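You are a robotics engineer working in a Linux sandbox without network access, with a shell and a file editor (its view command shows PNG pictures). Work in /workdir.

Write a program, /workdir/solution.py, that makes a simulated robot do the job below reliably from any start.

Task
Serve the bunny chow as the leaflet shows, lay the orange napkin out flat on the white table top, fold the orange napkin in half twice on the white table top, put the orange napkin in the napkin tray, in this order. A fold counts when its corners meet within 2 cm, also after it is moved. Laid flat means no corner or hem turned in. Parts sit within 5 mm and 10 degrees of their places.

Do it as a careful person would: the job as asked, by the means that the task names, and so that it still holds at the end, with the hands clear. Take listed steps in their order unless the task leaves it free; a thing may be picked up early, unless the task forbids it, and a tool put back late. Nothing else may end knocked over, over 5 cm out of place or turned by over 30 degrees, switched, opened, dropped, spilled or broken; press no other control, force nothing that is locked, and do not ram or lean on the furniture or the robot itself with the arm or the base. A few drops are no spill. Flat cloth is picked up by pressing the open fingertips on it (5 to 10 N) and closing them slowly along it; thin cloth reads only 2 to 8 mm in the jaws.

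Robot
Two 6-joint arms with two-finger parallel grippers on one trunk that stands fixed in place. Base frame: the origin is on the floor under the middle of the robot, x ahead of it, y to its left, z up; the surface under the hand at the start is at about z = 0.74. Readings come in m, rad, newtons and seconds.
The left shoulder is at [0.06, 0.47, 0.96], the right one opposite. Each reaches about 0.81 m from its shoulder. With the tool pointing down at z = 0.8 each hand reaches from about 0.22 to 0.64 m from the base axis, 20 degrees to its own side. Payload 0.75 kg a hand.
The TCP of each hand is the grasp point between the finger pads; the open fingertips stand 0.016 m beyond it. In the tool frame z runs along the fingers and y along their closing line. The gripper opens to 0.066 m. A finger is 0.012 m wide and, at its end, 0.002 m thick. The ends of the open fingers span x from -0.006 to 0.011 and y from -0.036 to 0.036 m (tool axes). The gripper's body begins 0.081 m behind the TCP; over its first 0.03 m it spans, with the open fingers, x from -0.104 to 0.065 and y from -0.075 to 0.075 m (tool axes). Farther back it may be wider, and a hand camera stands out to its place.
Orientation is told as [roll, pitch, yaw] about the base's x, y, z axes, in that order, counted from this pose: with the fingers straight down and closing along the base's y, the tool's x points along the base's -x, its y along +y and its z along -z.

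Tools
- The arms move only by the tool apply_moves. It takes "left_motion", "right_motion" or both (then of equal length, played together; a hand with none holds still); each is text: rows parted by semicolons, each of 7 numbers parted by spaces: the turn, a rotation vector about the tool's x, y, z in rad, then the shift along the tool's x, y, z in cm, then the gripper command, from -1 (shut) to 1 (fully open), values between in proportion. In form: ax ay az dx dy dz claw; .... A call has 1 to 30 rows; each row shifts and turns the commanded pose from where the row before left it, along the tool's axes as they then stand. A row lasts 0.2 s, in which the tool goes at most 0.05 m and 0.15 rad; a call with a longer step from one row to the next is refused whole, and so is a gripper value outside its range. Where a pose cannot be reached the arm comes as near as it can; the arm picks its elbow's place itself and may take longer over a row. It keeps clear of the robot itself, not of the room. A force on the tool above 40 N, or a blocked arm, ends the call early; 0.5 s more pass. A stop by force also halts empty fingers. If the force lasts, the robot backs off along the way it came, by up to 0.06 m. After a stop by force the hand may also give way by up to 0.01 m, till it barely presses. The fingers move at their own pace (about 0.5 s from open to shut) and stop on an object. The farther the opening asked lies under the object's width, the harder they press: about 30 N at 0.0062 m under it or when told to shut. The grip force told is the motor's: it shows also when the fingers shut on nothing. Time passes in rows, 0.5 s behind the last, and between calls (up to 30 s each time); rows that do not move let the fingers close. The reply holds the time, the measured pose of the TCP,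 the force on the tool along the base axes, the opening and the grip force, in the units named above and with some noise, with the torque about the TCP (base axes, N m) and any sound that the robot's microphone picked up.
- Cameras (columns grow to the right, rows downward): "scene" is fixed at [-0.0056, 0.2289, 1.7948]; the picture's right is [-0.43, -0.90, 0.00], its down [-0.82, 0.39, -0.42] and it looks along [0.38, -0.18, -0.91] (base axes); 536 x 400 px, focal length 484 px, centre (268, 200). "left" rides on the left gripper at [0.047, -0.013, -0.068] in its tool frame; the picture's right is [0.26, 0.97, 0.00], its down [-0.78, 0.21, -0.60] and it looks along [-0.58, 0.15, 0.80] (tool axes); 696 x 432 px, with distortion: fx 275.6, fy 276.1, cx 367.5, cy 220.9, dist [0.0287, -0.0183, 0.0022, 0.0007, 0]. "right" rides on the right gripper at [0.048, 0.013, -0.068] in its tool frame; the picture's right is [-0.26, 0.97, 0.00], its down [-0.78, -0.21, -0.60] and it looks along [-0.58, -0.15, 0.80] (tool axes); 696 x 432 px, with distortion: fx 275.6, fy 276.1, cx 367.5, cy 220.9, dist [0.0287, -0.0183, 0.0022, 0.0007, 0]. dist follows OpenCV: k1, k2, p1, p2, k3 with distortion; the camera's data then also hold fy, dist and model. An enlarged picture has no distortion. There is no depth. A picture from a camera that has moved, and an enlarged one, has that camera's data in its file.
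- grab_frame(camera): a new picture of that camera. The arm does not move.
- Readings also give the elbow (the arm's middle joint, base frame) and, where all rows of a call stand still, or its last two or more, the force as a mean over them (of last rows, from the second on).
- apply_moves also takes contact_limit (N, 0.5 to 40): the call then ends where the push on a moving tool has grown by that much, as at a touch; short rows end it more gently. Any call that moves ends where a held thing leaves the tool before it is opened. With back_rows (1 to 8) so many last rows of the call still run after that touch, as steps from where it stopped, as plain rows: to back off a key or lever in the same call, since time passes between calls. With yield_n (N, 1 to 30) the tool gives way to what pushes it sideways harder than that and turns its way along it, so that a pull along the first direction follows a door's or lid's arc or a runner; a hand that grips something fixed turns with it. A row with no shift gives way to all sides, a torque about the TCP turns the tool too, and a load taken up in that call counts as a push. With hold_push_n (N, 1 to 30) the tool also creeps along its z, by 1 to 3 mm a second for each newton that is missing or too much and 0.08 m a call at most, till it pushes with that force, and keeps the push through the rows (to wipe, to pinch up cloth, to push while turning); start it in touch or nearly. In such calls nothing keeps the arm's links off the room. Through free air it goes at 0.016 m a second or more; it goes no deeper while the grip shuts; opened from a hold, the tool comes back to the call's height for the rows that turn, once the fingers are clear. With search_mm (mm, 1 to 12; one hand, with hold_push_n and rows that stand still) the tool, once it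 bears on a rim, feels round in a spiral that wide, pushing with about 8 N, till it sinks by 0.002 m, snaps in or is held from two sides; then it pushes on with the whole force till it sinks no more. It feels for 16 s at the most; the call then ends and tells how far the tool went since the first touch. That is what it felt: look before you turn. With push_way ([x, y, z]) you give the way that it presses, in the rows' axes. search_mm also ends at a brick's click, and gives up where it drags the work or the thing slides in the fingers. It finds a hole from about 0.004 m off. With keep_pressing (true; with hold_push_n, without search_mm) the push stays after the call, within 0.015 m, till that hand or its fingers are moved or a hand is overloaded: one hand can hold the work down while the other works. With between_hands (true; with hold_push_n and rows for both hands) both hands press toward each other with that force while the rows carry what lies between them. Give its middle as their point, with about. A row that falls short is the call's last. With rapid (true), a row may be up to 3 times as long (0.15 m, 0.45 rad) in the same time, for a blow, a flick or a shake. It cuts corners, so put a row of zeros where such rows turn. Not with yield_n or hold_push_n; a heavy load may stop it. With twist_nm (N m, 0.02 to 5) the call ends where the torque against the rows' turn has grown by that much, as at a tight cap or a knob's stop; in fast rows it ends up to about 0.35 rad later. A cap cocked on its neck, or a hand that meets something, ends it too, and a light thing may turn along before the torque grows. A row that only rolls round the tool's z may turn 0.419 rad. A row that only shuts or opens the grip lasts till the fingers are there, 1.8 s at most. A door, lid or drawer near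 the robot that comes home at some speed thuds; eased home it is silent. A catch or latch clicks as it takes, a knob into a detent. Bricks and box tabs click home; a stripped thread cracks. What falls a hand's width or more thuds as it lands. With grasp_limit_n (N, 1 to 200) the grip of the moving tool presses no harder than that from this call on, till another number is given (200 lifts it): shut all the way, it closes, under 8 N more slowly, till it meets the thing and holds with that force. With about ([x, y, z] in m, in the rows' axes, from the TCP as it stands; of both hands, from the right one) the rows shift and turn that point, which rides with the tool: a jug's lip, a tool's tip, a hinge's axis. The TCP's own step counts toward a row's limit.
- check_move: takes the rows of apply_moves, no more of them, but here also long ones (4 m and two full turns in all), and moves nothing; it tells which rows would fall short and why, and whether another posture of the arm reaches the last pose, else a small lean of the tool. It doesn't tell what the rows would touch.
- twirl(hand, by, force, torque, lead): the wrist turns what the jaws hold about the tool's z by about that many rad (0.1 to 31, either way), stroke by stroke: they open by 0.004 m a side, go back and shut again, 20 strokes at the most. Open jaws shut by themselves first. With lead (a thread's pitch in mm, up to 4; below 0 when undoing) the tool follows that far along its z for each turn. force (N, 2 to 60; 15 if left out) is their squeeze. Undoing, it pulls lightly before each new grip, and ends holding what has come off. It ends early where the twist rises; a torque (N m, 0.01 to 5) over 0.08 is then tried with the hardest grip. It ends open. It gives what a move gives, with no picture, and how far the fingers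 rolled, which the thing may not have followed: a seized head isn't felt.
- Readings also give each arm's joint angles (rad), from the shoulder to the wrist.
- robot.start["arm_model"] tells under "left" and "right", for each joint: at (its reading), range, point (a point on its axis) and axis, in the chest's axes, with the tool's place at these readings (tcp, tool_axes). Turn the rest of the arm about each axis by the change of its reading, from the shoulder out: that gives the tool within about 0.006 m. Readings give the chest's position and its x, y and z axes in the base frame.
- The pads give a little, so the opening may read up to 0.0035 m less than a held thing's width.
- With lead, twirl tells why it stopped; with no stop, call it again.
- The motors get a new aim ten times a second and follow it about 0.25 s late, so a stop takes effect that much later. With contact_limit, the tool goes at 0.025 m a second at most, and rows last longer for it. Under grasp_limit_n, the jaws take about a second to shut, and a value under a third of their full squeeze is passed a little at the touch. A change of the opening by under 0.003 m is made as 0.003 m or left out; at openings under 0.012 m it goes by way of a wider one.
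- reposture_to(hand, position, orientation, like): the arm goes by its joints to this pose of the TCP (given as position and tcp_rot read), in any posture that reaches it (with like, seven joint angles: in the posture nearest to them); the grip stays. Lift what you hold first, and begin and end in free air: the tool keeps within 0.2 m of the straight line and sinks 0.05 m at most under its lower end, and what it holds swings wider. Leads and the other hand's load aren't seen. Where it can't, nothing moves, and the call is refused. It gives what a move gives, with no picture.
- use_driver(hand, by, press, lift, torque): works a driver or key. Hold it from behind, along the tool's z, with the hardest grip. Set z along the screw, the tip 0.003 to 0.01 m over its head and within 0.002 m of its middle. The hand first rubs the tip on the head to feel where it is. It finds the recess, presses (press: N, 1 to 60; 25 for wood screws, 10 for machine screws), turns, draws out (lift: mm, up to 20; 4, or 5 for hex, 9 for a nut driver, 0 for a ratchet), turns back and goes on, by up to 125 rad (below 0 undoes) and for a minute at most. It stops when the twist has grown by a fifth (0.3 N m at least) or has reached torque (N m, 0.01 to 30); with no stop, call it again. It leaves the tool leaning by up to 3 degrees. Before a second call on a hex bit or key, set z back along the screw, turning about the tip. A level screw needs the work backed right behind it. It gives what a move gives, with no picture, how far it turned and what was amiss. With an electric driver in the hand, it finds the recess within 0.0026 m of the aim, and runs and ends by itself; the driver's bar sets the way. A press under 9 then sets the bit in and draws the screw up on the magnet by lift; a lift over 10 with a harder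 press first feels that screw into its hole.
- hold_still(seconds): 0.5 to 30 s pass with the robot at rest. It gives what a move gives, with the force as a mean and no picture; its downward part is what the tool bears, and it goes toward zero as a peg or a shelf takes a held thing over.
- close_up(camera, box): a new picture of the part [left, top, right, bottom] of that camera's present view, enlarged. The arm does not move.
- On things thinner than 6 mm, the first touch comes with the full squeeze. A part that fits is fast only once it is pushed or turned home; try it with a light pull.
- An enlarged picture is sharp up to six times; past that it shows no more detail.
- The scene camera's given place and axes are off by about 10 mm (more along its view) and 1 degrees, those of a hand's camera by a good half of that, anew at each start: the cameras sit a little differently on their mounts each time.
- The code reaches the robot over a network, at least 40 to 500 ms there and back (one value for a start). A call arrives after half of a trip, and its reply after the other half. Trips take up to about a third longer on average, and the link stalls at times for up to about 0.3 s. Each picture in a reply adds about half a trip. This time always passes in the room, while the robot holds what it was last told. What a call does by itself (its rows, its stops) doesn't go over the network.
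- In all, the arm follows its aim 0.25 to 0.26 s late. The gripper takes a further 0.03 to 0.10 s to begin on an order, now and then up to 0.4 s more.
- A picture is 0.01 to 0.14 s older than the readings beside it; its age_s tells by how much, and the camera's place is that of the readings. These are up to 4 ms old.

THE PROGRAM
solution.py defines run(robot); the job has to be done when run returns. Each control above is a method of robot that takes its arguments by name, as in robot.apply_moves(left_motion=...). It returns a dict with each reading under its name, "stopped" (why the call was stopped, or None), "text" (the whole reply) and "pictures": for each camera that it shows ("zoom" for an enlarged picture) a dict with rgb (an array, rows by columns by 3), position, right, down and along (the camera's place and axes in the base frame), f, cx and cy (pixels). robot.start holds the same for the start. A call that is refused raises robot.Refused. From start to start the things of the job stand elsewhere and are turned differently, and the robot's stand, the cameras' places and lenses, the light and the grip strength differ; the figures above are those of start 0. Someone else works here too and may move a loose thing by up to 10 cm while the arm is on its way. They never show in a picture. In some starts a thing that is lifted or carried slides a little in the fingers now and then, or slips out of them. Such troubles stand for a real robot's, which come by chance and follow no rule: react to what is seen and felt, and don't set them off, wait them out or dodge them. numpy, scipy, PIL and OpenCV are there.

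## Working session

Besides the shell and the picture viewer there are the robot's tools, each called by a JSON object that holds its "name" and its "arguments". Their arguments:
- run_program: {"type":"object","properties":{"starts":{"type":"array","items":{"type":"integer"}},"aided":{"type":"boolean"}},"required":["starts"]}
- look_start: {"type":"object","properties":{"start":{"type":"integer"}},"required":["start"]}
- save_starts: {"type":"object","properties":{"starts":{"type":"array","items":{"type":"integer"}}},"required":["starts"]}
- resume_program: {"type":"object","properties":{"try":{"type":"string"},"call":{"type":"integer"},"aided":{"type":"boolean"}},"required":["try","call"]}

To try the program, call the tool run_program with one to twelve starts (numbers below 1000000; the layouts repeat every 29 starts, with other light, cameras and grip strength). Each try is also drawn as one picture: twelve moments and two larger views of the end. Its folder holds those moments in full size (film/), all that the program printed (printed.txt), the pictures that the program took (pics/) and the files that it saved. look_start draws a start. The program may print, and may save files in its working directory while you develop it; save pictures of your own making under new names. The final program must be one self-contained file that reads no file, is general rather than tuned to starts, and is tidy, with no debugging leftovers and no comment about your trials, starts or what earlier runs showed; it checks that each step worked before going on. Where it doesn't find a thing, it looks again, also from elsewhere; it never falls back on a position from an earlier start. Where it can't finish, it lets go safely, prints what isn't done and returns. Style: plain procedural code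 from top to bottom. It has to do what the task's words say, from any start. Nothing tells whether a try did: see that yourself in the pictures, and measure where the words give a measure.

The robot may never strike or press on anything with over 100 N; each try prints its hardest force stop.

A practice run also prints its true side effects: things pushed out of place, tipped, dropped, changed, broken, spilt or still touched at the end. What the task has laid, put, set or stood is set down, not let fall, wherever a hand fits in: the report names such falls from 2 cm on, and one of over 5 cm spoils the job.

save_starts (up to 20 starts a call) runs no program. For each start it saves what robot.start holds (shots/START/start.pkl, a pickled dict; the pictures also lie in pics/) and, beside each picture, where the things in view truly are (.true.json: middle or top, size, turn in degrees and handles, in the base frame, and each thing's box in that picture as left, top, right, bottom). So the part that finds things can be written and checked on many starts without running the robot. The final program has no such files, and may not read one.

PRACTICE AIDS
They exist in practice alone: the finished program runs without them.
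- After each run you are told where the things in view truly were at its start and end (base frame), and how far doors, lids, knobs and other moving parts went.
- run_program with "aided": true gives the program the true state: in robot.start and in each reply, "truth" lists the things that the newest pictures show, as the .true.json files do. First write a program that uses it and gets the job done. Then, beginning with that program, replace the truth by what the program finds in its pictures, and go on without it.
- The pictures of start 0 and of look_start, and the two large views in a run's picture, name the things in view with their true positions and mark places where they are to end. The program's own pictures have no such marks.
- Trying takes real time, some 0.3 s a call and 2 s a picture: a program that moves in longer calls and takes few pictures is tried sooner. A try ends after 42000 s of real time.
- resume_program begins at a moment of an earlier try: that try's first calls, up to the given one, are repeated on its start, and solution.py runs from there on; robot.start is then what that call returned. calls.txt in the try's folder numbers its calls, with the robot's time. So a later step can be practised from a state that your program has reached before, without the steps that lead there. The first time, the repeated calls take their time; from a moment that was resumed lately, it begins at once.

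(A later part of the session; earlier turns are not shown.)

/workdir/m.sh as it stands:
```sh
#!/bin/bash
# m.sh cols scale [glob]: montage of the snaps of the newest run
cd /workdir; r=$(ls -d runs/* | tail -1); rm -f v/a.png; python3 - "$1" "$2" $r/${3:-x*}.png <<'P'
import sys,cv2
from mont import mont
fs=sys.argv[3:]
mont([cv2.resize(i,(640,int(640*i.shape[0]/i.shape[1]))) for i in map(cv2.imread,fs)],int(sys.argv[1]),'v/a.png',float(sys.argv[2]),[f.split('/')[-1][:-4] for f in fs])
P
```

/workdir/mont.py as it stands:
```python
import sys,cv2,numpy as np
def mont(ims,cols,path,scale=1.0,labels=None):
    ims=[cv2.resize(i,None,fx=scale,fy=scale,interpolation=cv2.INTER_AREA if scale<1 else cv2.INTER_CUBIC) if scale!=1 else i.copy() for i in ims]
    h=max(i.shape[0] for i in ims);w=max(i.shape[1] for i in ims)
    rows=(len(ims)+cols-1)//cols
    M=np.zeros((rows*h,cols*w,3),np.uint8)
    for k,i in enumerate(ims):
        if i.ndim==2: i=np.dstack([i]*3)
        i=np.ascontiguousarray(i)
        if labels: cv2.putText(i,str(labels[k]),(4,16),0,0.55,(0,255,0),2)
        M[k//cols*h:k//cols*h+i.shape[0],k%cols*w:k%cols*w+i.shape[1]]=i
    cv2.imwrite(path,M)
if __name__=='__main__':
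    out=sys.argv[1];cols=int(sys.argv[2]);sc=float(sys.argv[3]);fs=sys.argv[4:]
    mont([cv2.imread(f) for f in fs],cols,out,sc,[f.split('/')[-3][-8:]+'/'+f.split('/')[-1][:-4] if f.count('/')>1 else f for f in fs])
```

{"name": "resume_program", "arguments": {"try": "019_start22", "call": 90, "aided": true}}

```text
start 22: the program ran to its end; ended at 223 s after 53 calls; force stops 0; side effects: none; picture: runs/022_start22/film.png
truly, at the start (base frame, m): serving board middle [0.325, -0.299, 0.748], turned -81.0 degrees; curry-filled loaf middle [0.277, -0.521, 0.77], turned -167.0 degrees; bread plug middle [0.429, -0.491, 0.752], turned 92.0 degrees; sambal spoon middle [0.514, -0.201, 0.746], turned 0.0 degrees; carrot sambal dish middle [0.568, -0.402, 0.756], turned 98.0 degrees; chutney dish middle [0.485, -0.295, 0.756], turned -160.0 degrees; raita dish middle [0.476, -0.378, 0.756], turned -80.0 degrees; orange napkin middle [0.421, 0.041, 0.76], its own corners [[0.404, 0.067, 0.74], [0.37, 0.008, 0.746], [0.425, -0.1, 0.746], [0.503, 0.092, 0.741]], 31% lying open; white table top top [0.506, -0.06, 0.74], turned -90.0 degrees; tray top [0.304, 0.348, 0.745], turned -91.0 degrees; leaflet middle [0.705, -0.26, 0.873], turned -90.0 degrees; napkin tray middle [0.304, 0.348, 0.754], turned -91.0 degrees
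truly, at the end (base frame, m): serving board middle [0.325, -0.299, 0.748], turned -81.0 degrees; curry-filled loaf middle [0.277, -0.521, 0.77], turned -167.0 degrees; bread plug middle [0.429, -0.491, 0.752], turned 92.0 degrees; sambal spoon middle [0.514, -0.201, 0.746], turned 0.0 degrees; carrot sambal dish middle [0.568, -0.402, 0.756], turned 98.0 degrees; chutney dish middle [0.485, -0.295, 0.756], turned -160.0 degrees; raita dish middle [0.476, -0.378, 0.756], turned -80.0 degrees; orange napkin middle [0.38, 0.144, 0.752], its own corners [[0.385, 0.195, 0.747], [0.219, 0.134, 0.741], [0.428, 0.064, 0.741], [0.39, 0.099, 0.743]], 34% lying open; white table top top [0.506, -0.06, 0.74], turned -90.0 degrees; tray top [0.304, 0.348, 0.745], turned -91.0 degrees; napkin tray middle [0.304, 0.348, 0.754], turned -91.0 degrees
5 ]), np.float64(0.7))] hint [ 0.263 -0.094  0.741]
[ 0.2822 -0.0755  0.74    0.     -0.1    -0.8029] True
  corner right [(0.72, array([ 0.5485, -0.1075]), np.float64(2.44)), (0.57, array([ 0.547, -0.094]), np.float64(2.44))] hint [ 0.551 -0.102  0.742]
[ 0.527  -0.0895  0.74   -0.     -0.15    0.8727] True
   touch left [  2.5  -2.9   2.2  -2.1 -13.1  -1.5] F 6.4 gap [0.0019] F [5.6]
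   touch right [  2.1   0.9   0.8  -1.3 -14.6   4.2] F 7.2 gap [0.0] F [5.8]
 nap [[0.284, 0.166, 0.741], [0.271, -0.085, 0.741], [0.529, -0.091, 0.74], [0.502, 0.128, 0.741]] 0.84 0.764 [0.251 0.258 0.221 0.221] {}
 nap [[0.237, 0.109, 0.741], [0.286, -0.047, 0.909], [0.438, -0.16, 0.742], [0.458, 0.079, 0.741]] 0.6 0.929 [0.234 0.253 0.24  0.223] {}
 nap [[0.209, 0.096, 0.777], [0.297, 0.02, 0.986], [0.262, -0.057, 0.761], [0.438, 0.067, 0.741]] 0.26 1.008 [0.239 0.24  0.216 0.234] {}
 nap [[0.277, 0.158, 0.795], [0.334, 0.075, 1.011], [0.325, 0.075, 0.779], [0.43, 0.085, 0.741]] 0.19 1.032 [0.238 0.232 0.112 0.178] {}
 nap [[0.356, 0.196, 0.796], [0.387, 0.119, 1.016], [0.377, 0.114, 0.782], [0.428, 0.093, 0.741]] 0.14 1.037 [0.235 0.234 0.069 0.137] {}
 t 204.2 l [ 0.4977  0.1307  1.0286  0.0337 -0.246  -0.7816] F[-13.6, 10.6, -5.3] gap 0.0019 g26 r [ 0.5    -0.0897  1.0313  0.3037 -0.0256 -0.7877] F[2.1, 2.2, 2.7] gap 0.0000 g0
 nap [[0.48, 0.203, 0.787], [0.49, 0.131, 1.015], [0.472, 0.135, 0.792], [0.461, 0.108, 0.762]] 0.14 1.037 [0.239 0.224 0.042 0.1  ] {}
checkpoint hang call 131 time 204.2
 nap [[0.464, 0.191, 0.754], [0.49, 0.13, 0.976], [0.471, 0.1, 0.747], [0.455, 0.106, 0.752]] 0.16 0.998 [0.232 0.232 0.018 0.085] {}
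 nap [[0.49, 0.188, 0.751], [0.44, 0.132, 0.922], [0.473, 0.098, 0.741], [0.452, 0.105, 0.741]] 0.2 0.943 [0.187 0.187 0.022 0.092] {}
 nap [[0.49, 0.191, 0.752], [0.367, 0.132, 0.851], [0.469, 0.085, 0.741], [0.452, 0.105, 0.743]] 0.25 0.873 [0.169 0.157 0.026 0.094] {}
 nap [[0.451, 0.195, 0.748], [0.298, 0.133, 0.785], [0.459, 0.068, 0.741], [0.436, 0.101, 0.743]] 0.31 0.807 [0.169 0.179 0.04  0.095] {}
 nap [[0.395, 0.196, 0.746], [0.239, 0.131, 0.754], [0.435, 0.063, 0.741], [0.397, 0.099, 0.743]] 0.32 0.788 [0.169 0.208 0.052 0.097] {}
 nap [[0.385, 0.195, 0.747], [0.219, 0.134, 0.741], [0.428, 0.064, 0.741], [0.39, 0.099, 0.743]] 0.34 0.784 [0.177 0.22  0.052 0.096] {}
 nap [[0.385, 0.195, 0.747], [0.219, 0.134, 0.741], [0.428, 0.064, 0.741], [0.39, 0.099, 0.743]] 0.34 0.784 [0.177 0.22  0.052 0.096] {}
checkpoint flat call 143 time 222.4
```

```bash
cd /workdir && ./m.sh 2 0.9; head -8 $(ls -d runs/* | tail -1)/printed.txt
```

```text
 nap [[0.289, 0.167, 0.74], [0.263, -0.094, 0.741], [0.551, -0.102, 0.742], [0.504, 0.13, 0.741]] 0.82 0.766 [0.262 0.288 0.237 0.218] {}
  corner left [(0.91, array([ 0.262, -0.095]), np.float64(0.77)), (0.55, array([ 0.2815, -0.095 ]), np.float64(0.7))] hint [ 0.263 -0.094  0.741]
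[ 0.2822 -0.0755  0.74    0.     -0.1    -0.8029] True
  corner right [(0.72, array([ 0.5485, -0.1075]), np.float64(2.44)), (0.57, array([ 0.547, -0.094]), np.float64(2.44))] hint [ 0.551 -0.102  0.742]
[ 0.527  -0.0895  0.74   -0.     -0.15    0.8727] True
   touch left [  2.5  -2.9   2.2  -2.1 -13.1  -1.5] F 6.4 gap [0.0019] F [5.6]
   touch right [  2.1   0.9   0.8  -1.3 -14.6   4.2] F 7.2 gap [0.0] F [5.8]
 nap [[0.284, 0.166, 0.741], [0.271, -0.085, 0.741], [0.529, -0.091, 0.74], [0.502, 0.128, 0.741]] 0.84 0.764 [0.251 0.258 0.221 0.221] {}
```

View /workdir/v/a.png

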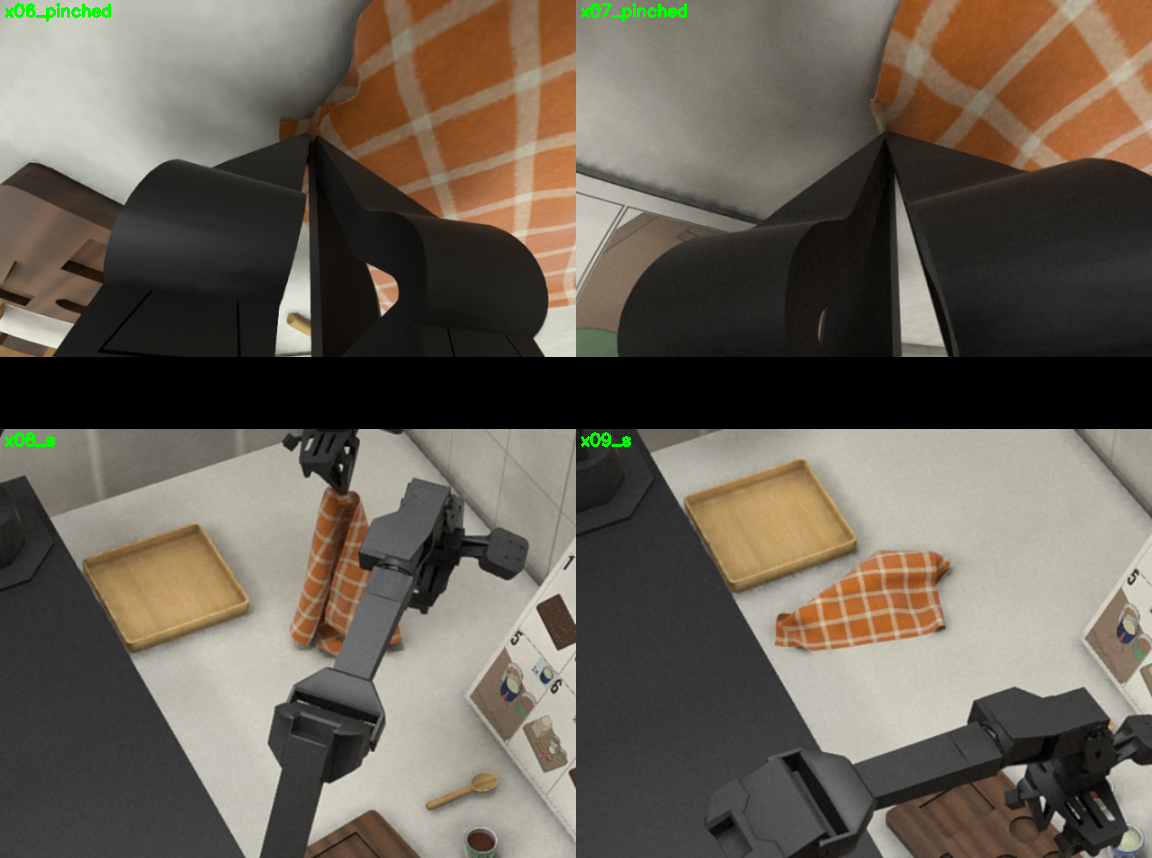

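```bash
cd /workdir; ls; cat build.sh; wc -l src/*.py ex_cloth.py e3.py dev_hooks.py; cat src/p1_arms.py
```

```text
D0.pkl
D15.pkl
D17.pkl
D8.pkl
__pycache__
build.sh
cal.py
cams4.pkl
dev_hooks.py
dv.py
e1.py
e2.py
e3.py
e4.py
ex_cloth.py
lay.py
lib.py
m.sh
mont.py
off.py
pics
runs
shots
solution.py
src
start0
t1.py
t10.py
t2.py
t3.py
t4.py
t4b.py
t5.py
t6.py
t7.py
t8.py
t9.py
v
xl.py
#!/bin/bash
# build.sh [experiment file]: concatenates the sources into solution.py
cd /workdir
if [ -n "$1" ]; then cat src/p*.py dev_hooks.py "$@" > solution.py; else cat src/p*.py > solution.py; fi
cat src/p*.py > lib.py; python3 -m py_compile solution.py
  278 src/p1_arms.py
  299 src/p2_sight.py
  153 src/p3_survey.py
   70 ex_cloth.py
   22 e3.py
   55 dev_hooks.py
  877 total
"""Serve the bunny chow, spread the napkin, fold it twice and put it in its tray.

Lengths are in metres, angles in radians.  A pose of a hand is
[x, y, z, roll, pitch, yaw], with x, y, z the point between its fingertips.
"""
import cv2
import numpy as np
from scipy import ndimage
from scipy.optimize import least_squares
from scipy.spatial.transform import Rotation

HANDS = ("left", "right")
SIDE = {"left": 1.0, "right": -1.0}
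TABLE = 0.74
OPENING = 0.066
TIP = np.array([0.0035, 0.0, 0.016])
DOWN = np.diag([-1.0, 1.0, -1.0])
FLANGE = np.array([[0.0, 0.0, 1.0], [0.0, 1.0, 0.0], [-1.0, 0.0, 0.0]])
UPPER_ARM, ELBOW_BEND, FOREARM, WRIST = np.hypot(0.3, 0.06), np.arctan2(0.06, 0.3), 0.3, 0.2
JOINT_LOW = np.array([-2.9, -1.7, 0.2, -2.0, 0.22, -2.9])
JOINT_HIGH = np.array([2.9, 1.15, 2.95, 2.0, 2.1, 2.9])
# The least lead that overcomes each joint's friction, forward and backward.
LEAD_UP = np.array([0.0015, 0.005, 0.002, -1.0, -1.0, -1.0])
LEAD_DOWN = np.array([-0.0015, -0.009, -0.005, 1.0, 1.0, 1.0])

JOB = {}     # the robot, its last reply and the steps that are done
ARM = {}     # for each hand: its calibration and what it was last told
PLACE = {}   # for each thing: [x, y, yaw], as last seen


# ---------------------------------------------------------------- geometry

def turn(axis, angle):
    """Rotation matrices about the x (0), y (1) or z (2) axis."""
    angle = np.asarray(angle, float)
    i, j = (axis + 1) % 3, (axis + 2) % 3
    m = np.zeros(angle.shape + (3, 3))
    m[..., axis, axis] = 1.0
    m[..., i, i] = m[..., j, j] = np.cos(angle)
    m[..., j, i] = np.sin(angle)
    m[..., i, j] = -np.sin(angle)
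    return m


def spin(vector):
    return Rotation.from_rotvec(vector).as_matrix()


def spin_of(matrix):
    return Rotation.from_matrix(matrix).as_rotvec()


def wrap(angle, period=2 * np.pi):
    return (angle + period / 2) % period - period / 2


def length(v):
    return np.linalg.norm(v, axis=-1)


def unit(v):
    return v / np.maximum(length(v), 1e-9)[..., None]


def heading(v):
    return np.arctan2(v[..., 1], v[..., 0])


def way(angle):
    return np.stack([np.cos(angle), np.sin(angle)], -1)


def at_height(xy, z):
    xy = np.asarray(xy, float)[..., :2]
    return np.concatenate([xy, np.broadcast_to(z, xy.shape[:-1])[..., None]], -1)


def attitude(pose):
    """The tool's axes (as columns) at these poses."""
    return turn(2, pose[..., 5]) @ turn(1, pose[..., 4]) @ turn(0, pose[..., 3]) @ DOWN


def make_pose(hand, point, axes):
    """The pose with this point and these axes, its yaw on the turn the wrist can take."""
    pose = np.r_[point, Rotation.from_matrix(axes @ DOWN).as_euler("xyz")]
    outward = bearing(hand, point)
    pose[5] = outward + wrap(pose[5] - outward)
    return pose


def raised(pose, by):
    return pose + np.array([0, 0, by, 0, 0, 0])


def other(hand):
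    return "right" if hand == "left" else "left"


# ---------------------------------------------------------------- arms

def bearing(hand, point):
    return heading(np.asarray(point)[..., :2] - ARM[hand]["shoulder"][:2])


def forward(hand, q):
    """TCP and tool axes for these joint angles."""
    waist = turn(2, q[..., 0])
    upper = waist @ turn(1, q[..., 1] + ELBOW_BEND)
    fore = waist @ turn(1, q[..., 1] + q[..., 2] - np.pi / 2)
    axes = fore @ turn(0, q[..., 3]) @ turn(1, q[..., 4]) @ turn(0, q[..., 5]) @ FLANGE
    tcp = UPPER_ARM * upper[..., 2] + FOREARM * fore[..., 0] + WRIST * axes[..., 2]
    return ARM[hand]["shoulder"] + tcp, axes


def inverse(hand, tcp, axes):
    """Joint angles, elbow up; a pose beyond reach gives a nearly stretched arm."""
    w = tcp - WRIST * axes[..., 2] - ARM[hand]["shoulder"]
    span = np.minimum(length(w), UPPER_ARM + FOREARM - 1e-4)
    rise = np.arctan2(length(w[..., :2]), w[..., 2])
    upper = rise - np.arccos((UPPER_ARM ** 2 + span ** 2 - FOREARM ** 2) / (2 * UPPER_ARM * span))
    fore = np.arctan2(UPPER_ARM * np.cos(upper) - span * np.cos(rise),
                      span * np.sin(rise) - UPPER_ARM * np.sin(upper))
    m = np.swapaxes(turn(2, heading(w)) @ turn(1, fore), -1, -2) @ axes @ FLANGE.T
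    return np.stack([heading(w), upper - ELBOW_BEND, fore - upper + ELBOW_BEND + np.pi / 2,
                     np.arctan2(m[..., 1, 0], -m[..., 2, 0]), np.arccos(np.clip(m[..., 0, 0], -1, 1)),
                     np.arctan2(m[..., 0, 1], m[..., 0, 2])], -1)


def joints_for(hand, pose):
    """The joint readings at which the fingertips truly are at this pose."""
    fault, axes = ARM[hand]["fault"], attitude(pose)
    return inverse(hand, pose[..., :3] - axes @ TIP - fault[6:9], axes) - fault[:6]


def true_tool(hand, q, fault):
    """True TCP and axes at these readings.  A fault holds the six joint offsets,
    the shift of the arm's foot, and the shift and turn of the hand's camera."""
    tcp, axes = forward(hand, q + fault[:6])
    return tcp + fault[6:9], axes


def reachable(hand, pose):
    q = joints_for(hand, pose)
    bend = q[..., 2] + ARM[hand]["fault"][2]
    return ((q > JOINT_LOW) & (q < JOINT_HIGH)).all(-1) & (bend > 0.34)


def read_tool(hand, reply):
    angles = np.r_[0.0, 0.0, 0.0, reply[hand + "_tcp_rot"]]
    return np.array(reply[hand + "_position"], float), attitude(angles)


def read_joints(hand):
    return inverse(hand, *read_tool(hand, JOB["reply"]))


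def where(hand):
    """The pose at which the fingertips are now."""
    tcp, axes = true_tool(hand, read_joints(hand), ARM[hand]["fault"])
    return make_pose(hand, tcp + axes @ TIP, axes)


def gap(hand):
    return JOB["reply"][hand + "_finger_gap"]


def begin(robot):
    for state in (JOB, ARM, PLACE):
        state.clear()
    JOB.update(robot=robot, reply=robot.start, done=[])
    for hand in HANDS:
        tcp, axes = read_tool(hand, robot.start)
        picture = robot.start["pictures"][hand]
        shoulder = np.add(robot.start["chest position"], robot.start["arm_model"][hand]["point"][1])
        ARM[hand] = dict(shoulder=shoulder, fault=np.zeros(15), lead=np.zeros(6), aim=(tcp, axes),
                         opening=gap(hand), white=None, drifted=False,
                         mount=(axes.T @ (picture["position"] - tcp), axes.T @ camera_axes(picture)))
        ARM[hand]["goal"] = where(hand)


def play(paths, **options):
    """Run rows of [pose, opening] for one or both hands.  True if nothing stopped them."""
    count = max(len(path) for path in paths.values())
    for first in range(0, count, 30):
        motions, aims = {}, {}
        for hand, path in paths.items():
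            arm = ARM[hand]
            part = np.asarray(path)[np.minimum(np.arange(first, min(first + 30, count)), len(path) - 1)]
            aims[hand] = [arm["aim"], *zip(*forward(hand, joints_for(hand, part[:, :6]) + arm["lead"]))]
            rows = [np.r_[spin_of(a.T @ b), a.T @ (q - p) * 100, np.clip(2 * opening / OPENING - 1, -1, 1)]
                    for (p, a), (q, b), opening in zip(aims[hand], aims[hand][1:], part[:, 6])]
            motions[hand + "_motion"] = ";".join(" ".join("%.5f" % v for v in row) for row in rows)
            arm["goal"], arm["opening"] = part[-1, :6], part[-1, 6]
        before = {hand: where(hand) for hand in paths}
        reply = JOB["reply"] = JOB["robot"].apply_moves(**motions, **options)
        for hand in paths:
            arm = ARM[hand]
            arm["aim"] = aims[hand][-1]
            if reply["stopped"] or any(key.startswith(hand + " hand") for key in reply):
                arm.update(aim=read_tool(hand, reply), goal=where(hand), lead=np.zeros(6), drifted=True)
            elif "hold_push_n" in options:
                sunk = where(hand)[2] - before[hand][2]
                arm.update(aim=(arm["aim"][0] + [0, 0, sunk], arm["aim"][1]), goal=raised(arm["goal"], sunk), drifted=True)
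        if reply["stopped"]:
            return False
    return True


def line(start, end, count, opening):
    """Rows from one pose to another that set off and arrive gently."""
    s = np.arange(1, count + 1) / count
    s = 0.5 * s + 0.25 * (1 - np.cos(np.pi * s))
    return np.c_[start + s[:, None] * (end - start), np.full(count, opening)]


def glide(routes, pace=0.03, opening=None, fine=False, **options):
    """Take the hands together through their lists of poses, by pace per row.
    A fine move keeps the lead that was learnt against the joints' friction."""
    routes = {hand: np.vstack([ARM[hand]["goal"], route]) for hand, route in routes.items()}
    paths = {hand: [] for hand in routes}
    for leg in range(max(len(route) for route in routes.values()) - 1):
        ends = {hand: route[np.minimum([leg, leg + 1], len(route) - 1)] for hand, route in routes.items()}
        count = max(max(length(b[:3] - a[:3]) / pace, length(b[3:] - a[3:]) / min(0.1, 5 * pace))
                    for a, b in ends.values())
        for hand, (a, b) in ends.items():
            width = ARM[hand]["opening"] if opening is None else opening
            paths[hand].extend(line(a, b, int(count) + 1, width))
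    if not fine:
        for hand in routes:
            ARM[hand]["lead"] = np.zeros(6)
    return play(paths, **options)


def learn_lead(hand):
    """Let the command run ahead of each joint by as much as that joint trails it."""
    arm, q = ARM[hand], read_joints(hand)
    miss = joints_for(hand, arm["goal"]) - q
    lag = arm["lead"] + miss
    lead = np.where(miss > 0.0015, np.maximum(lag, LEAD_UP), np.where(miss < -0.0015, np.minimum(lag, LEAD_DOWN), lag))
    arm["lead"] = np.clip(lead, -0.06, 0.06)


def trim(hands, sideways=0.001, upward=0.002, tries=4):
    """Correct these hands until their fingertips are at their goals."""
    for _ in range(tries):
        misses = {hand: where(hand) - ARM[hand]["goal"] for hand in hands}
        astray = [hand for hand, miss in misses.items()
                  if length(miss[:2]) > sideways or abs(miss[2]) > upward or length(wrap(miss[3:])) > 0.015]
        if not astray:
            return
        for hand in astray:
            learn_lead(hand)
        glide({hand: ARM[hand]["goal"] for hand in astray}, fine=True)


def renew_aim(hand):
    """After a touch the commanded pose is known only roughly: set it anew, in free air."""
    arm = ARM[hand]
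    if arm["drifted"]:
        tcp, axes = arm["aim"]
        try:
            JOB["reply"] = JOB["robot"].reposture_to(
                hand=hand, position=tcp.tolist(), like=JOB["reply"][hand + "_joint angles"],
                orientation=Rotation.from_matrix(axes @ DOWN).as_euler("xyz").tolist())
            arm["drifted"] = False
        except JOB["robot"].Refused:
            pass


def set_opening(hands, opening, rows=1, **options):
    """Move the fingers to this opening in so many rows, with the hands still."""
    steps = np.arange(1, rows + 1) / rows
    return play({hand: [np.r_[ARM[hand]["goal"], gap(hand) + s * (opening - gap(hand))] for s in steps]
                 for hand in hands}, **options)


def rest_pose(hand):
    return np.array([0.3, 0.46 * SIDE[hand], 1.0, 0.0, 0.0, 0.0])
```

```bash
cd /workdir; cat src/p2_sight.py
```

```text
# ---------------------------------------------------------------- pictures

def camera_axes(picture):
    u, _, v = np.linalg.svd(np.array([picture["right"], picture["down"], picture["along"]], float).T)
    return u @ v


def camera_at(hand, tcp, axes, fault):
    """Place and axes of a hand's camera when its tool is here."""
    offset, mounted = ARM[hand]["mount"]
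    return tcp + axes @ (offset + fault[9:12]), axes @ spin(fault[12:15]) @ mounted


def project(view, points):
    local = (points - view["eye"]) @ view["axes"]
    return local[..., :2] / np.maximum(local[..., 2:], 1e-4) * view["focal"] + view["centre"]


def ground_point(view, pixels, z):
    """Where the rays through these pixels meet the level z."""
    ray = at_height((np.asarray(pixels, float) - view["centre"]) / view["focal"], 1.0) @ view["axes"].T
    return view["eye"] + ray * (z - view["eye"][2]) / np.minimum(ray[..., 2:], -1e-3)


def sample(image, pixels, outside=np.nan):
    pixels = np.clip(pixels, -9, 9999).astype(np.float32)
    return cv2.remap(image, pixels[..., 0], pixels[..., 1], cv2.INTER_LINEAR, borderValue=(outside,) * 3)


def finger_points(opening, sign, back):
    """The four corners of a finger's cross-section, so far behind its end (tool frame)."""
    inner, outer = opening / 2 + 0.092 * back, opening / 2 + 0.0017 + 0.407 * back
    near, far, z = 0.0085 + 0.204 * back, -0.0014 - 0.352 * back, TIP[2] - back
    return np.array([[near, sign * outer, z], [near, sign * inner, z], [far, sign * inner, z], [far, sign * outer, z]])


def place_view(view):
    """Work out where a picture was taken from, and which part of it the fingers leave free."""
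    hand, fault = view["hand"], ARM[view["hand"]]["fault"]
    tcp, axes = true_tool(hand, view["joints"], fault)
    view["eye"], view["axes"] = camera_at(hand, tcp, axes, fault)
    view["tool"] = (tcp + axes @ TIP, axes)
    free = view["inside"].copy()
    for sign in (-1, 1):
        wedge = np.vstack([finger_points(view["gap"], sign, back) for back in (0.0, 0.07)])
        root = np.vstack([finger_points(view["gap"], sign, back) for back in (0.033, 0.07)])
        root = np.vstack([root, finger_points(view["gap"] + 0.03, sign, 0.047), finger_points(view["gap"] + 0.05, sign, 0.06)])
        for points in (wedge, root):
            outline = cv2.convexHull(np.clip(project(view, tcp + points @ axes.T), -3000, 3000).astype(np.int32))
            cv2.fillConvexPoly(free, outline, 0)
    view["free"] = cv2.erode(free, np.ones((7, 7), np.uint8)) > 0
    return view


def table_colour(rgb, cast):
    """The colour of the white table in this picture; cast is its hue, if that is known."""
    pixels = cv2.blur(rgb, (5, 5))[::4, ::4].reshape(-1, 3) + 1.0
    if cast is not None:
        grey = np.ptp(np.log(pixels / cast), axis=1) < 0.07
        pixels = pixels[grey] if grey.mean() > 0.1 else pixels
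    colour = np.median(pixels[pixels[:, 2] >= np.percentile(pixels[:, 2], 75)], 0)
    return colour if cast is None else cast / cast[1] * colour[1]


def make_view(hand, picture):
    """A hand camera's picture, freed of distortion and measured against the table's colour.
    'tone' holds brightness, redness and yellowness as differences, 'hue' as log ratios."""
    focal = np.array([picture["f"], picture.get("fy", picture["f"])], float)
    centre = np.array([picture["cx"], picture["cy"]], float)
    matrix = np.array([[focal[0], 0, centre[0]], [0, focal[1], centre[1]], [0, 0, 1]])
    dist = np.array(picture.get("dist", np.zeros(5)), float)
    rgb = cv2.undistort(picture["rgb"], matrix, dist)
    inside = (cv2.undistort(np.full(rgb.shape[:2], 255, np.uint8), matrix, dist) == 255).astype(np.uint8)
    white = table_colour(rgb, ARM[hand]["white"])
    level = (cv2.GaussianBlur(rgb.astype(np.float32), (0, 0), 0.7) / white).astype(np.float32)
    mix = np.array([[0, 1, 0], [1, -1, 0], [0, 1, -1]], np.float32)
    offset, mounted = ARM[hand]["mount"]
    axes = camera_axes(picture) @ mounted.T
    return place_view(dict(hand=hand, rgb=rgb, inside=inside, focal=focal, centre=centre, gap=gap(hand), white=white,
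                           tone=cv2.transform(level, mix), hue=cv2.transform(np.log(level + 0.045), mix),
                           joints=inverse(hand, picture["position"] - axes @ offset, axes)))


def look(hand):
    """A picture taken once the hand has come to rest."""
    tcp, axes = read_tool(hand, JOB["reply"])
    last = tcp + axes @ ARM[hand]["mount"][0]
    for _ in range(4):
        picture = JOB["robot"].grab_frame(camera=hand)["pictures"][hand]
        moved, last = length(last - picture["position"]), np.array(picture["position"])
        if moved < 0.0007:
            break
    return make_view(hand, picture)


def between(value, low, high, soft):
    return np.clip(np.minimum(value - low, high - value) / soft + 0.5, 0, 1)


def likeness(view, stuff):
    """From 0 to 1: how much each pixel looks like this stuff; NaN where the fingers are."""
    light, red, yellow = np.moveaxis(view["hue"], -1, 0)
    if stuff == "table":
        like = between(np.hypot(red, yellow), -1, 0.055, 0.04) * between(light, -0.9, 9, 0.3)
    elif stuff == "dark wood":
        like = between(red, 0.07, 0.36, 0.06) * between(yellow - red, -0.25, 0.03, 0.06) * between(light, -9, -0.35, 0.2)
    elif stuff == "pale wood":
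        like = between(red, 0.09, 0.29, 0.05) * between(yellow - red, 0.07, 0.33, 0.06) * between(light, -1.1, 9, 0.2)
    elif stuff == "bread":
        like = between(red, 0.012, 0.1, 0.025) * between(yellow, 0.075, 0.25, 0.04) * between(light, -0.7, 9, 0.2)
    elif stuff == "orange":
        like = between(red, 0.28, 9, 0.1) * between(yellow, 0.3, 9, 0.1) * between(light, -1.3, 9, 0.2)
    elif stuff == "cloth":
        near = cv2.dilate(((red > 0.33) & (yellow > 0.2) & (light > -1.9)).astype(np.uint8), np.ones((15, 15), np.uint8))
        like = near * between(red, 0.12, 9, 0.1) * between(yellow, 0.06, 9, 0.04)
    elif stuff == "chutney":
        like = between(red, 0.15, 9, 0.1) * between(red - yellow, 0.1, 9, 0.1) * between(light, -9, -0.9, 0.3)
    else:
        like = between(red, -0.09, -0.008, 0.016) * between(yellow, 0.04, 0.2, 0.03) * between(light, -0.7, 9, 0.2)
    return np.where(view["free"], like, np.nan).astype(np.float32)


def grid(low, high, step):
    """Points of a level grid: rows run along x, columns along y."""
    return np.stack(np.meshgrid(*(np.arange(a, b, step) for a, b in zip(low, high)), indexing="ij"), -1)


def from_above(views, images, points):
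    """The mean of what the pictures show at these points; NaN where none shows them."""
    total = weight = 0.0
    for view, image in zip(views, images):
        seen = sample(image, project(view, points))
        steep = (unit(view["eye"] - points)[..., 2] ** 4) * ~np.isnan(seen) * ~behind_leaflet(view["eye"], points)
        total, weight = total + np.nan_to_num(seen) * steep, weight + steep
    return np.where(weight > 0.02, total / np.maximum(weight, 1e-9), np.nan).astype(np.float32)


# ---------------------------------------------------------------- the things' shapes

def rounded(half_x, half_y, radius, centre=(0.0, 0.0)):
    """A rectangle with round corners, anticlockwise; a circle where all three sizes agree."""
    angles = (np.arange(4)[:, None] + np.linspace(0, 1, 7)) * np.pi / 2
    corners = np.array([[1, 1], [-1, 1], [-1, -1], [1, -1]]) * [half_x - radius, half_y - radius]
    points = (corners[:, None] + radius * way(angles)).reshape(-1, 2) + centre
    return points[length(points - np.roll(points, 1, 0)) > 1e-6]


def circle(radius, centre=(0.0, 0.0)):
    return rounded(radius, radius, radius, centre)


def edge_points(loop, contrast, step):
    """Rows of [point, direction, contrast] along a closed anticlockwise loop in space.
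    The contrast weighs how brightness, redness and yellowness differ inside from outside."""
    ends = np.vstack([loop, loop[:1]])
    run = np.r_[0, np.cumsum(length(np.diff(ends, axis=0)))]
    along = np.arange(step / 2, run[-1], step)
    piece = np.searchsorted(run, along) - 1
    direction = unit(ends[piece + 1] - ends[piece])
    points = ends[piece] + direction * (along - run[piece])[:, None]
    return np.c_[points, direction, np.tile(contrast, (len(along), 1))]


def as_seen(eye, points, z=0.0):
    """Where these points appear on the level z."""
    return eye[:2] + (points[:, :2] - eye[:2]) * ((eye[2] - z) / np.maximum(eye[2] - points[:, 2:3], 1e-3))


def silhouette(eye, *rings):
    """The outline of the convex body spanned by these (loop, height) rings."""
    points = np.vstack([at_height(loop, z) for loop, z in rings])
    return points[cv2.convexHull(as_seen(eye, points).astype(np.float32), returnPoints=False)[:, 0]]


def depth_in(loop, points):
    """How far these level points lie inside a loop; below 0 outside."""
    loop = (np.asarray(loop)[:, :2] * 1000).astype(np.float32)
    return np.array([cv2.pointPolygonTest(loop, (1000.0 * x, 1000.0 * y), True) for x, y in points]) / 1000


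BOARD_TOP = 0.016
SPOON_SLOT = np.array([(-0.0177, -0.063), (0.0515, -0.063), (0.0515, -0.0726), (0.097, -0.0726),
                       (0.097, -0.0394), (0.0515, -0.0394), (0.0515, -0.049), (-0.0177, -0.049)])
# The leaflet's steps in their order, with each part's place on the board.
SEATS = {"loaf": (-0.064, 0.0), "plug": (-0.064, 0.0), "chutney": (0.076, 0.05), "carrot": (0.012, 0.05),
         "raita": (0.044, -0.004), "spoon": (0.0397, -0.056)}
DISHES = ("chutney", "carrot", "raita")
FOOTPRINT = {"board": rounded(0.112, 0.083, 0.01), "tray": rounded(0.1025, 0.1025, 0.012),
             "loaf": rounded(0.029, 0.038, 0.004), "plug": rounded(0.02, 0.028, 0.005),
             **{dish: circle(0.0225) for dish in DISHES}}


def edges_of(name, eye):
    """The edges of a thing that show from this eye, in the thing's frame (origin under its middle)."""
    if name == "board":
        hollows = [rounded(0.0302, 0.0392, 0.0001, SEATS["loaf"]), SPOON_SLOT] + [circle(0.0202, SEATS[d]) for d in DISHES]
        return np.vstack([edge_points(silhouette(eye, (FOOTPRINT[name], 0.0), (FOOTPRINT[name], BOARD_TOP)), (-4, 0, 0), 0.004)]
                         + [edge_points(at_height(loop, BOARD_TOP), (-10, 0, 0), 0.004) for loop in hollows])
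    if name == "tray":
        return edge_points(silhouette(eye, (FOOTPRINT[name] * 0.976, 0.001), (FOOTPRINT[name], 0.026)), (0, 0, 7), 0.005)


# ---------------------------------------------------------------- fitting shapes to pictures

def find_edges(view, tone, points, directions, contrasts, reach):
    """Search across each expected edge.  Gives the pixel found, the edge's normal and its strength."""
    pixels = project(view, points)
    along = unit(project(view, points + 0.001 * directions) - pixels)
    normal = np.c_[-along[:, 1], along[:, 0]]
    steps = np.arange(-reach - 1.5, reach + 1.6, 0.5)
    probes = pixels[:, None] + normal[:, None] * steps[:, None]
    profile = sum(sample(tone, probes + side * along[:, None]) for side in (-1.2, 0.0, 1.2)) / 3
    profile = (profile * contrasts[:, None]).sum(-1)
    drop, steps = profile[:, :-4] - profile[:, 4:], steps[2:-2]
    shown = ~np.isnan(drop[:, len(steps) // 2])
    drop = np.nan_to_num(drop)
    peak = (drop[:, 1:-1] >= drop[:, :-2]) & (drop[:, 1:-1] >= drop[:, 2:])
    best = (peak * np.sqrt(np.clip(drop[:, 1:-1], 0, 2)) * (1 - 0.5 * (steps[1:-1] / reach) ** 2)).argmax(1) + 1
    before, top, after = (drop[np.arange(len(best)), best + k] for k in (-1, 0, 1))
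    offset = steps[best] + np.clip(0.25 * (before - after) / np.minimum(before - 2 * top + after, -1e-6), -0.5, 0.5)
    strength = np.where((top > 0.25) & (top >= before) & (top >= after), np.minimum(top, 1.0), 0.0)
    return pixels + normal * offset[:, None], normal, strength * shown, shown


def fit_shape(view, shape, origin, axes, spread, reaches=(8, 4, 2, 2), free=None):
    """Shift and turn a shape (a function of the eye, giving edge rows) onto a picture.
    The spread says how far it may go along and about its own axes.  Gives its origin and axes,
    the share of its visible edges that were met, their number, and the fit's information."""
    tone = np.where((view["free"] if free is None else free)[..., None], view["tone"], np.nan).astype(np.float32)
    prior, moved = np.diag(1 / np.square(spread)), np.zeros(6)
    for reach in reaches:
        edges = shape(axes.T @ (view["eye"] - origin))
        found, normal, strength, shown = find_edges(view, tone, origin + edges[:, :3] @ axes.T,
                                                    edges[:, 3:6] @ axes.T, edges[:, 6:], reach)
        for _ in range(4):
            points = origin + edges[:, :3] @ axes.T
            local = (points - view["eye"]) @ view["axes"]
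            depth = np.maximum(local[:, 2:], 0.01)
            pull = normal * view["focal"] / depth
            pull = np.c_[pull, -(pull * local[:, :2] / depth).sum(1)] @ view["axes"].T @ axes
            jacobian = np.c_[pull, np.cross(edges[:, :3], pull)]
            miss = ((found - project(view, points)) * normal).sum(1) * shown
            scale = max(0.5, reach / 4)
            weight = strength / (1 + (miss / scale) ** 2) / scale ** 2 / 4
            information = jacobian.T @ (jacobian * weight[:, None])
            step = np.linalg.solve(information + prior, jacobian.T @ (weight * miss) - prior @ moved)
            origin, axes, moved = origin + axes @ step[:3], axes @ spin(step[3:]), moved + step
    met = int(((strength > 0) & (np.abs(miss) < 1.0)).sum())
    return dict(origin=origin, axes=axes, share=met / max(shown.sum(), 1), met=met, information=information)


def fit_thing(view, name, origin, axes, spread, **options):
    return fit_shape(view, lambda eye: edges_of(name, eye), origin, axes, spread, **options)


def lying_at(place):
    return at_height(place, TABLE), turn(2, place[2])


def place_of(fit):
    return np.r_[fit["origin"][:2], heading(fit["axes"][:, 0])]


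# For each thing, its patches of colour: (stuff, height, loop, the stuff around it or None, width of that margin).
PATCHES = {"board": [("dark wood", BOARD_TOP, FOOTPRINT["board"], "table", 0.025)],
           "tray": [("pale wood", 0.02, FOOTPRINT["tray"], "table", 0.025)]}


def spot(views, name, low, high):
    """The place in this area where the pictures look most like the thing, and a score up to 1."""
    size = length(FOOTPRINT[name]).max()
    step = 0.004 if size > 0.1 else 0.002
    half = int((size + 0.03) / step)
    points = grid(np.asarray(low) - half * step, np.asarray(high) + half * step, step)
    layers = []
    for stuff, z, loop, around, width in PATCHES[name]:
        inner, outer = (from_above(views, [likeness(view, s) for view in views], at_height(points, TABLE + z))
                        for s in (stuff, around or stuff))
        layers.append((np.nan_to_num(inner, nan=0.3), np.nan_to_num(outer if around else 1 - outer, nan=0.5), loop, width))
    best = (-1.0, None)
    period = {"spoon": 2 * np.pi, "tray": np.pi / 2}.get(name, 0.1 if name in DISHES else np.pi)
    for yaw in np.arange(0, period, 0.1):
        score = 1.0
        for inner, outer, loop, width in layers:
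            mask = np.zeros((2 * half + 1,) * 2, np.uint8)
            cv2.fillPoly(mask, [np.round(((loop @ turn(2, yaw)[:2, :2].T)[:, ::-1] / step + half) * 16).astype(np.int32)], 1, shift=4)
            away = cv2.distanceTransform(1 - mask, cv2.DIST_L2, 3) * step
            for image, kernel in ((inner, mask), (outer, (away > step) & (away < width))):
                score = score * cv2.matchTemplate(image, (kernel / kernel.sum()).astype(np.float32), cv2.TM_CCORR)
        row, column = np.unravel_index(score.argmax(), score.shape)
        if score[row, column] > best[0]:
            best = (float(score[row, column]), np.r_[points[row + half, column + half], yaw])
    return best[1], best[0]


def behind_leaflet(eye, points):
    return np.zeros(points.shape[:-1], bool)
```

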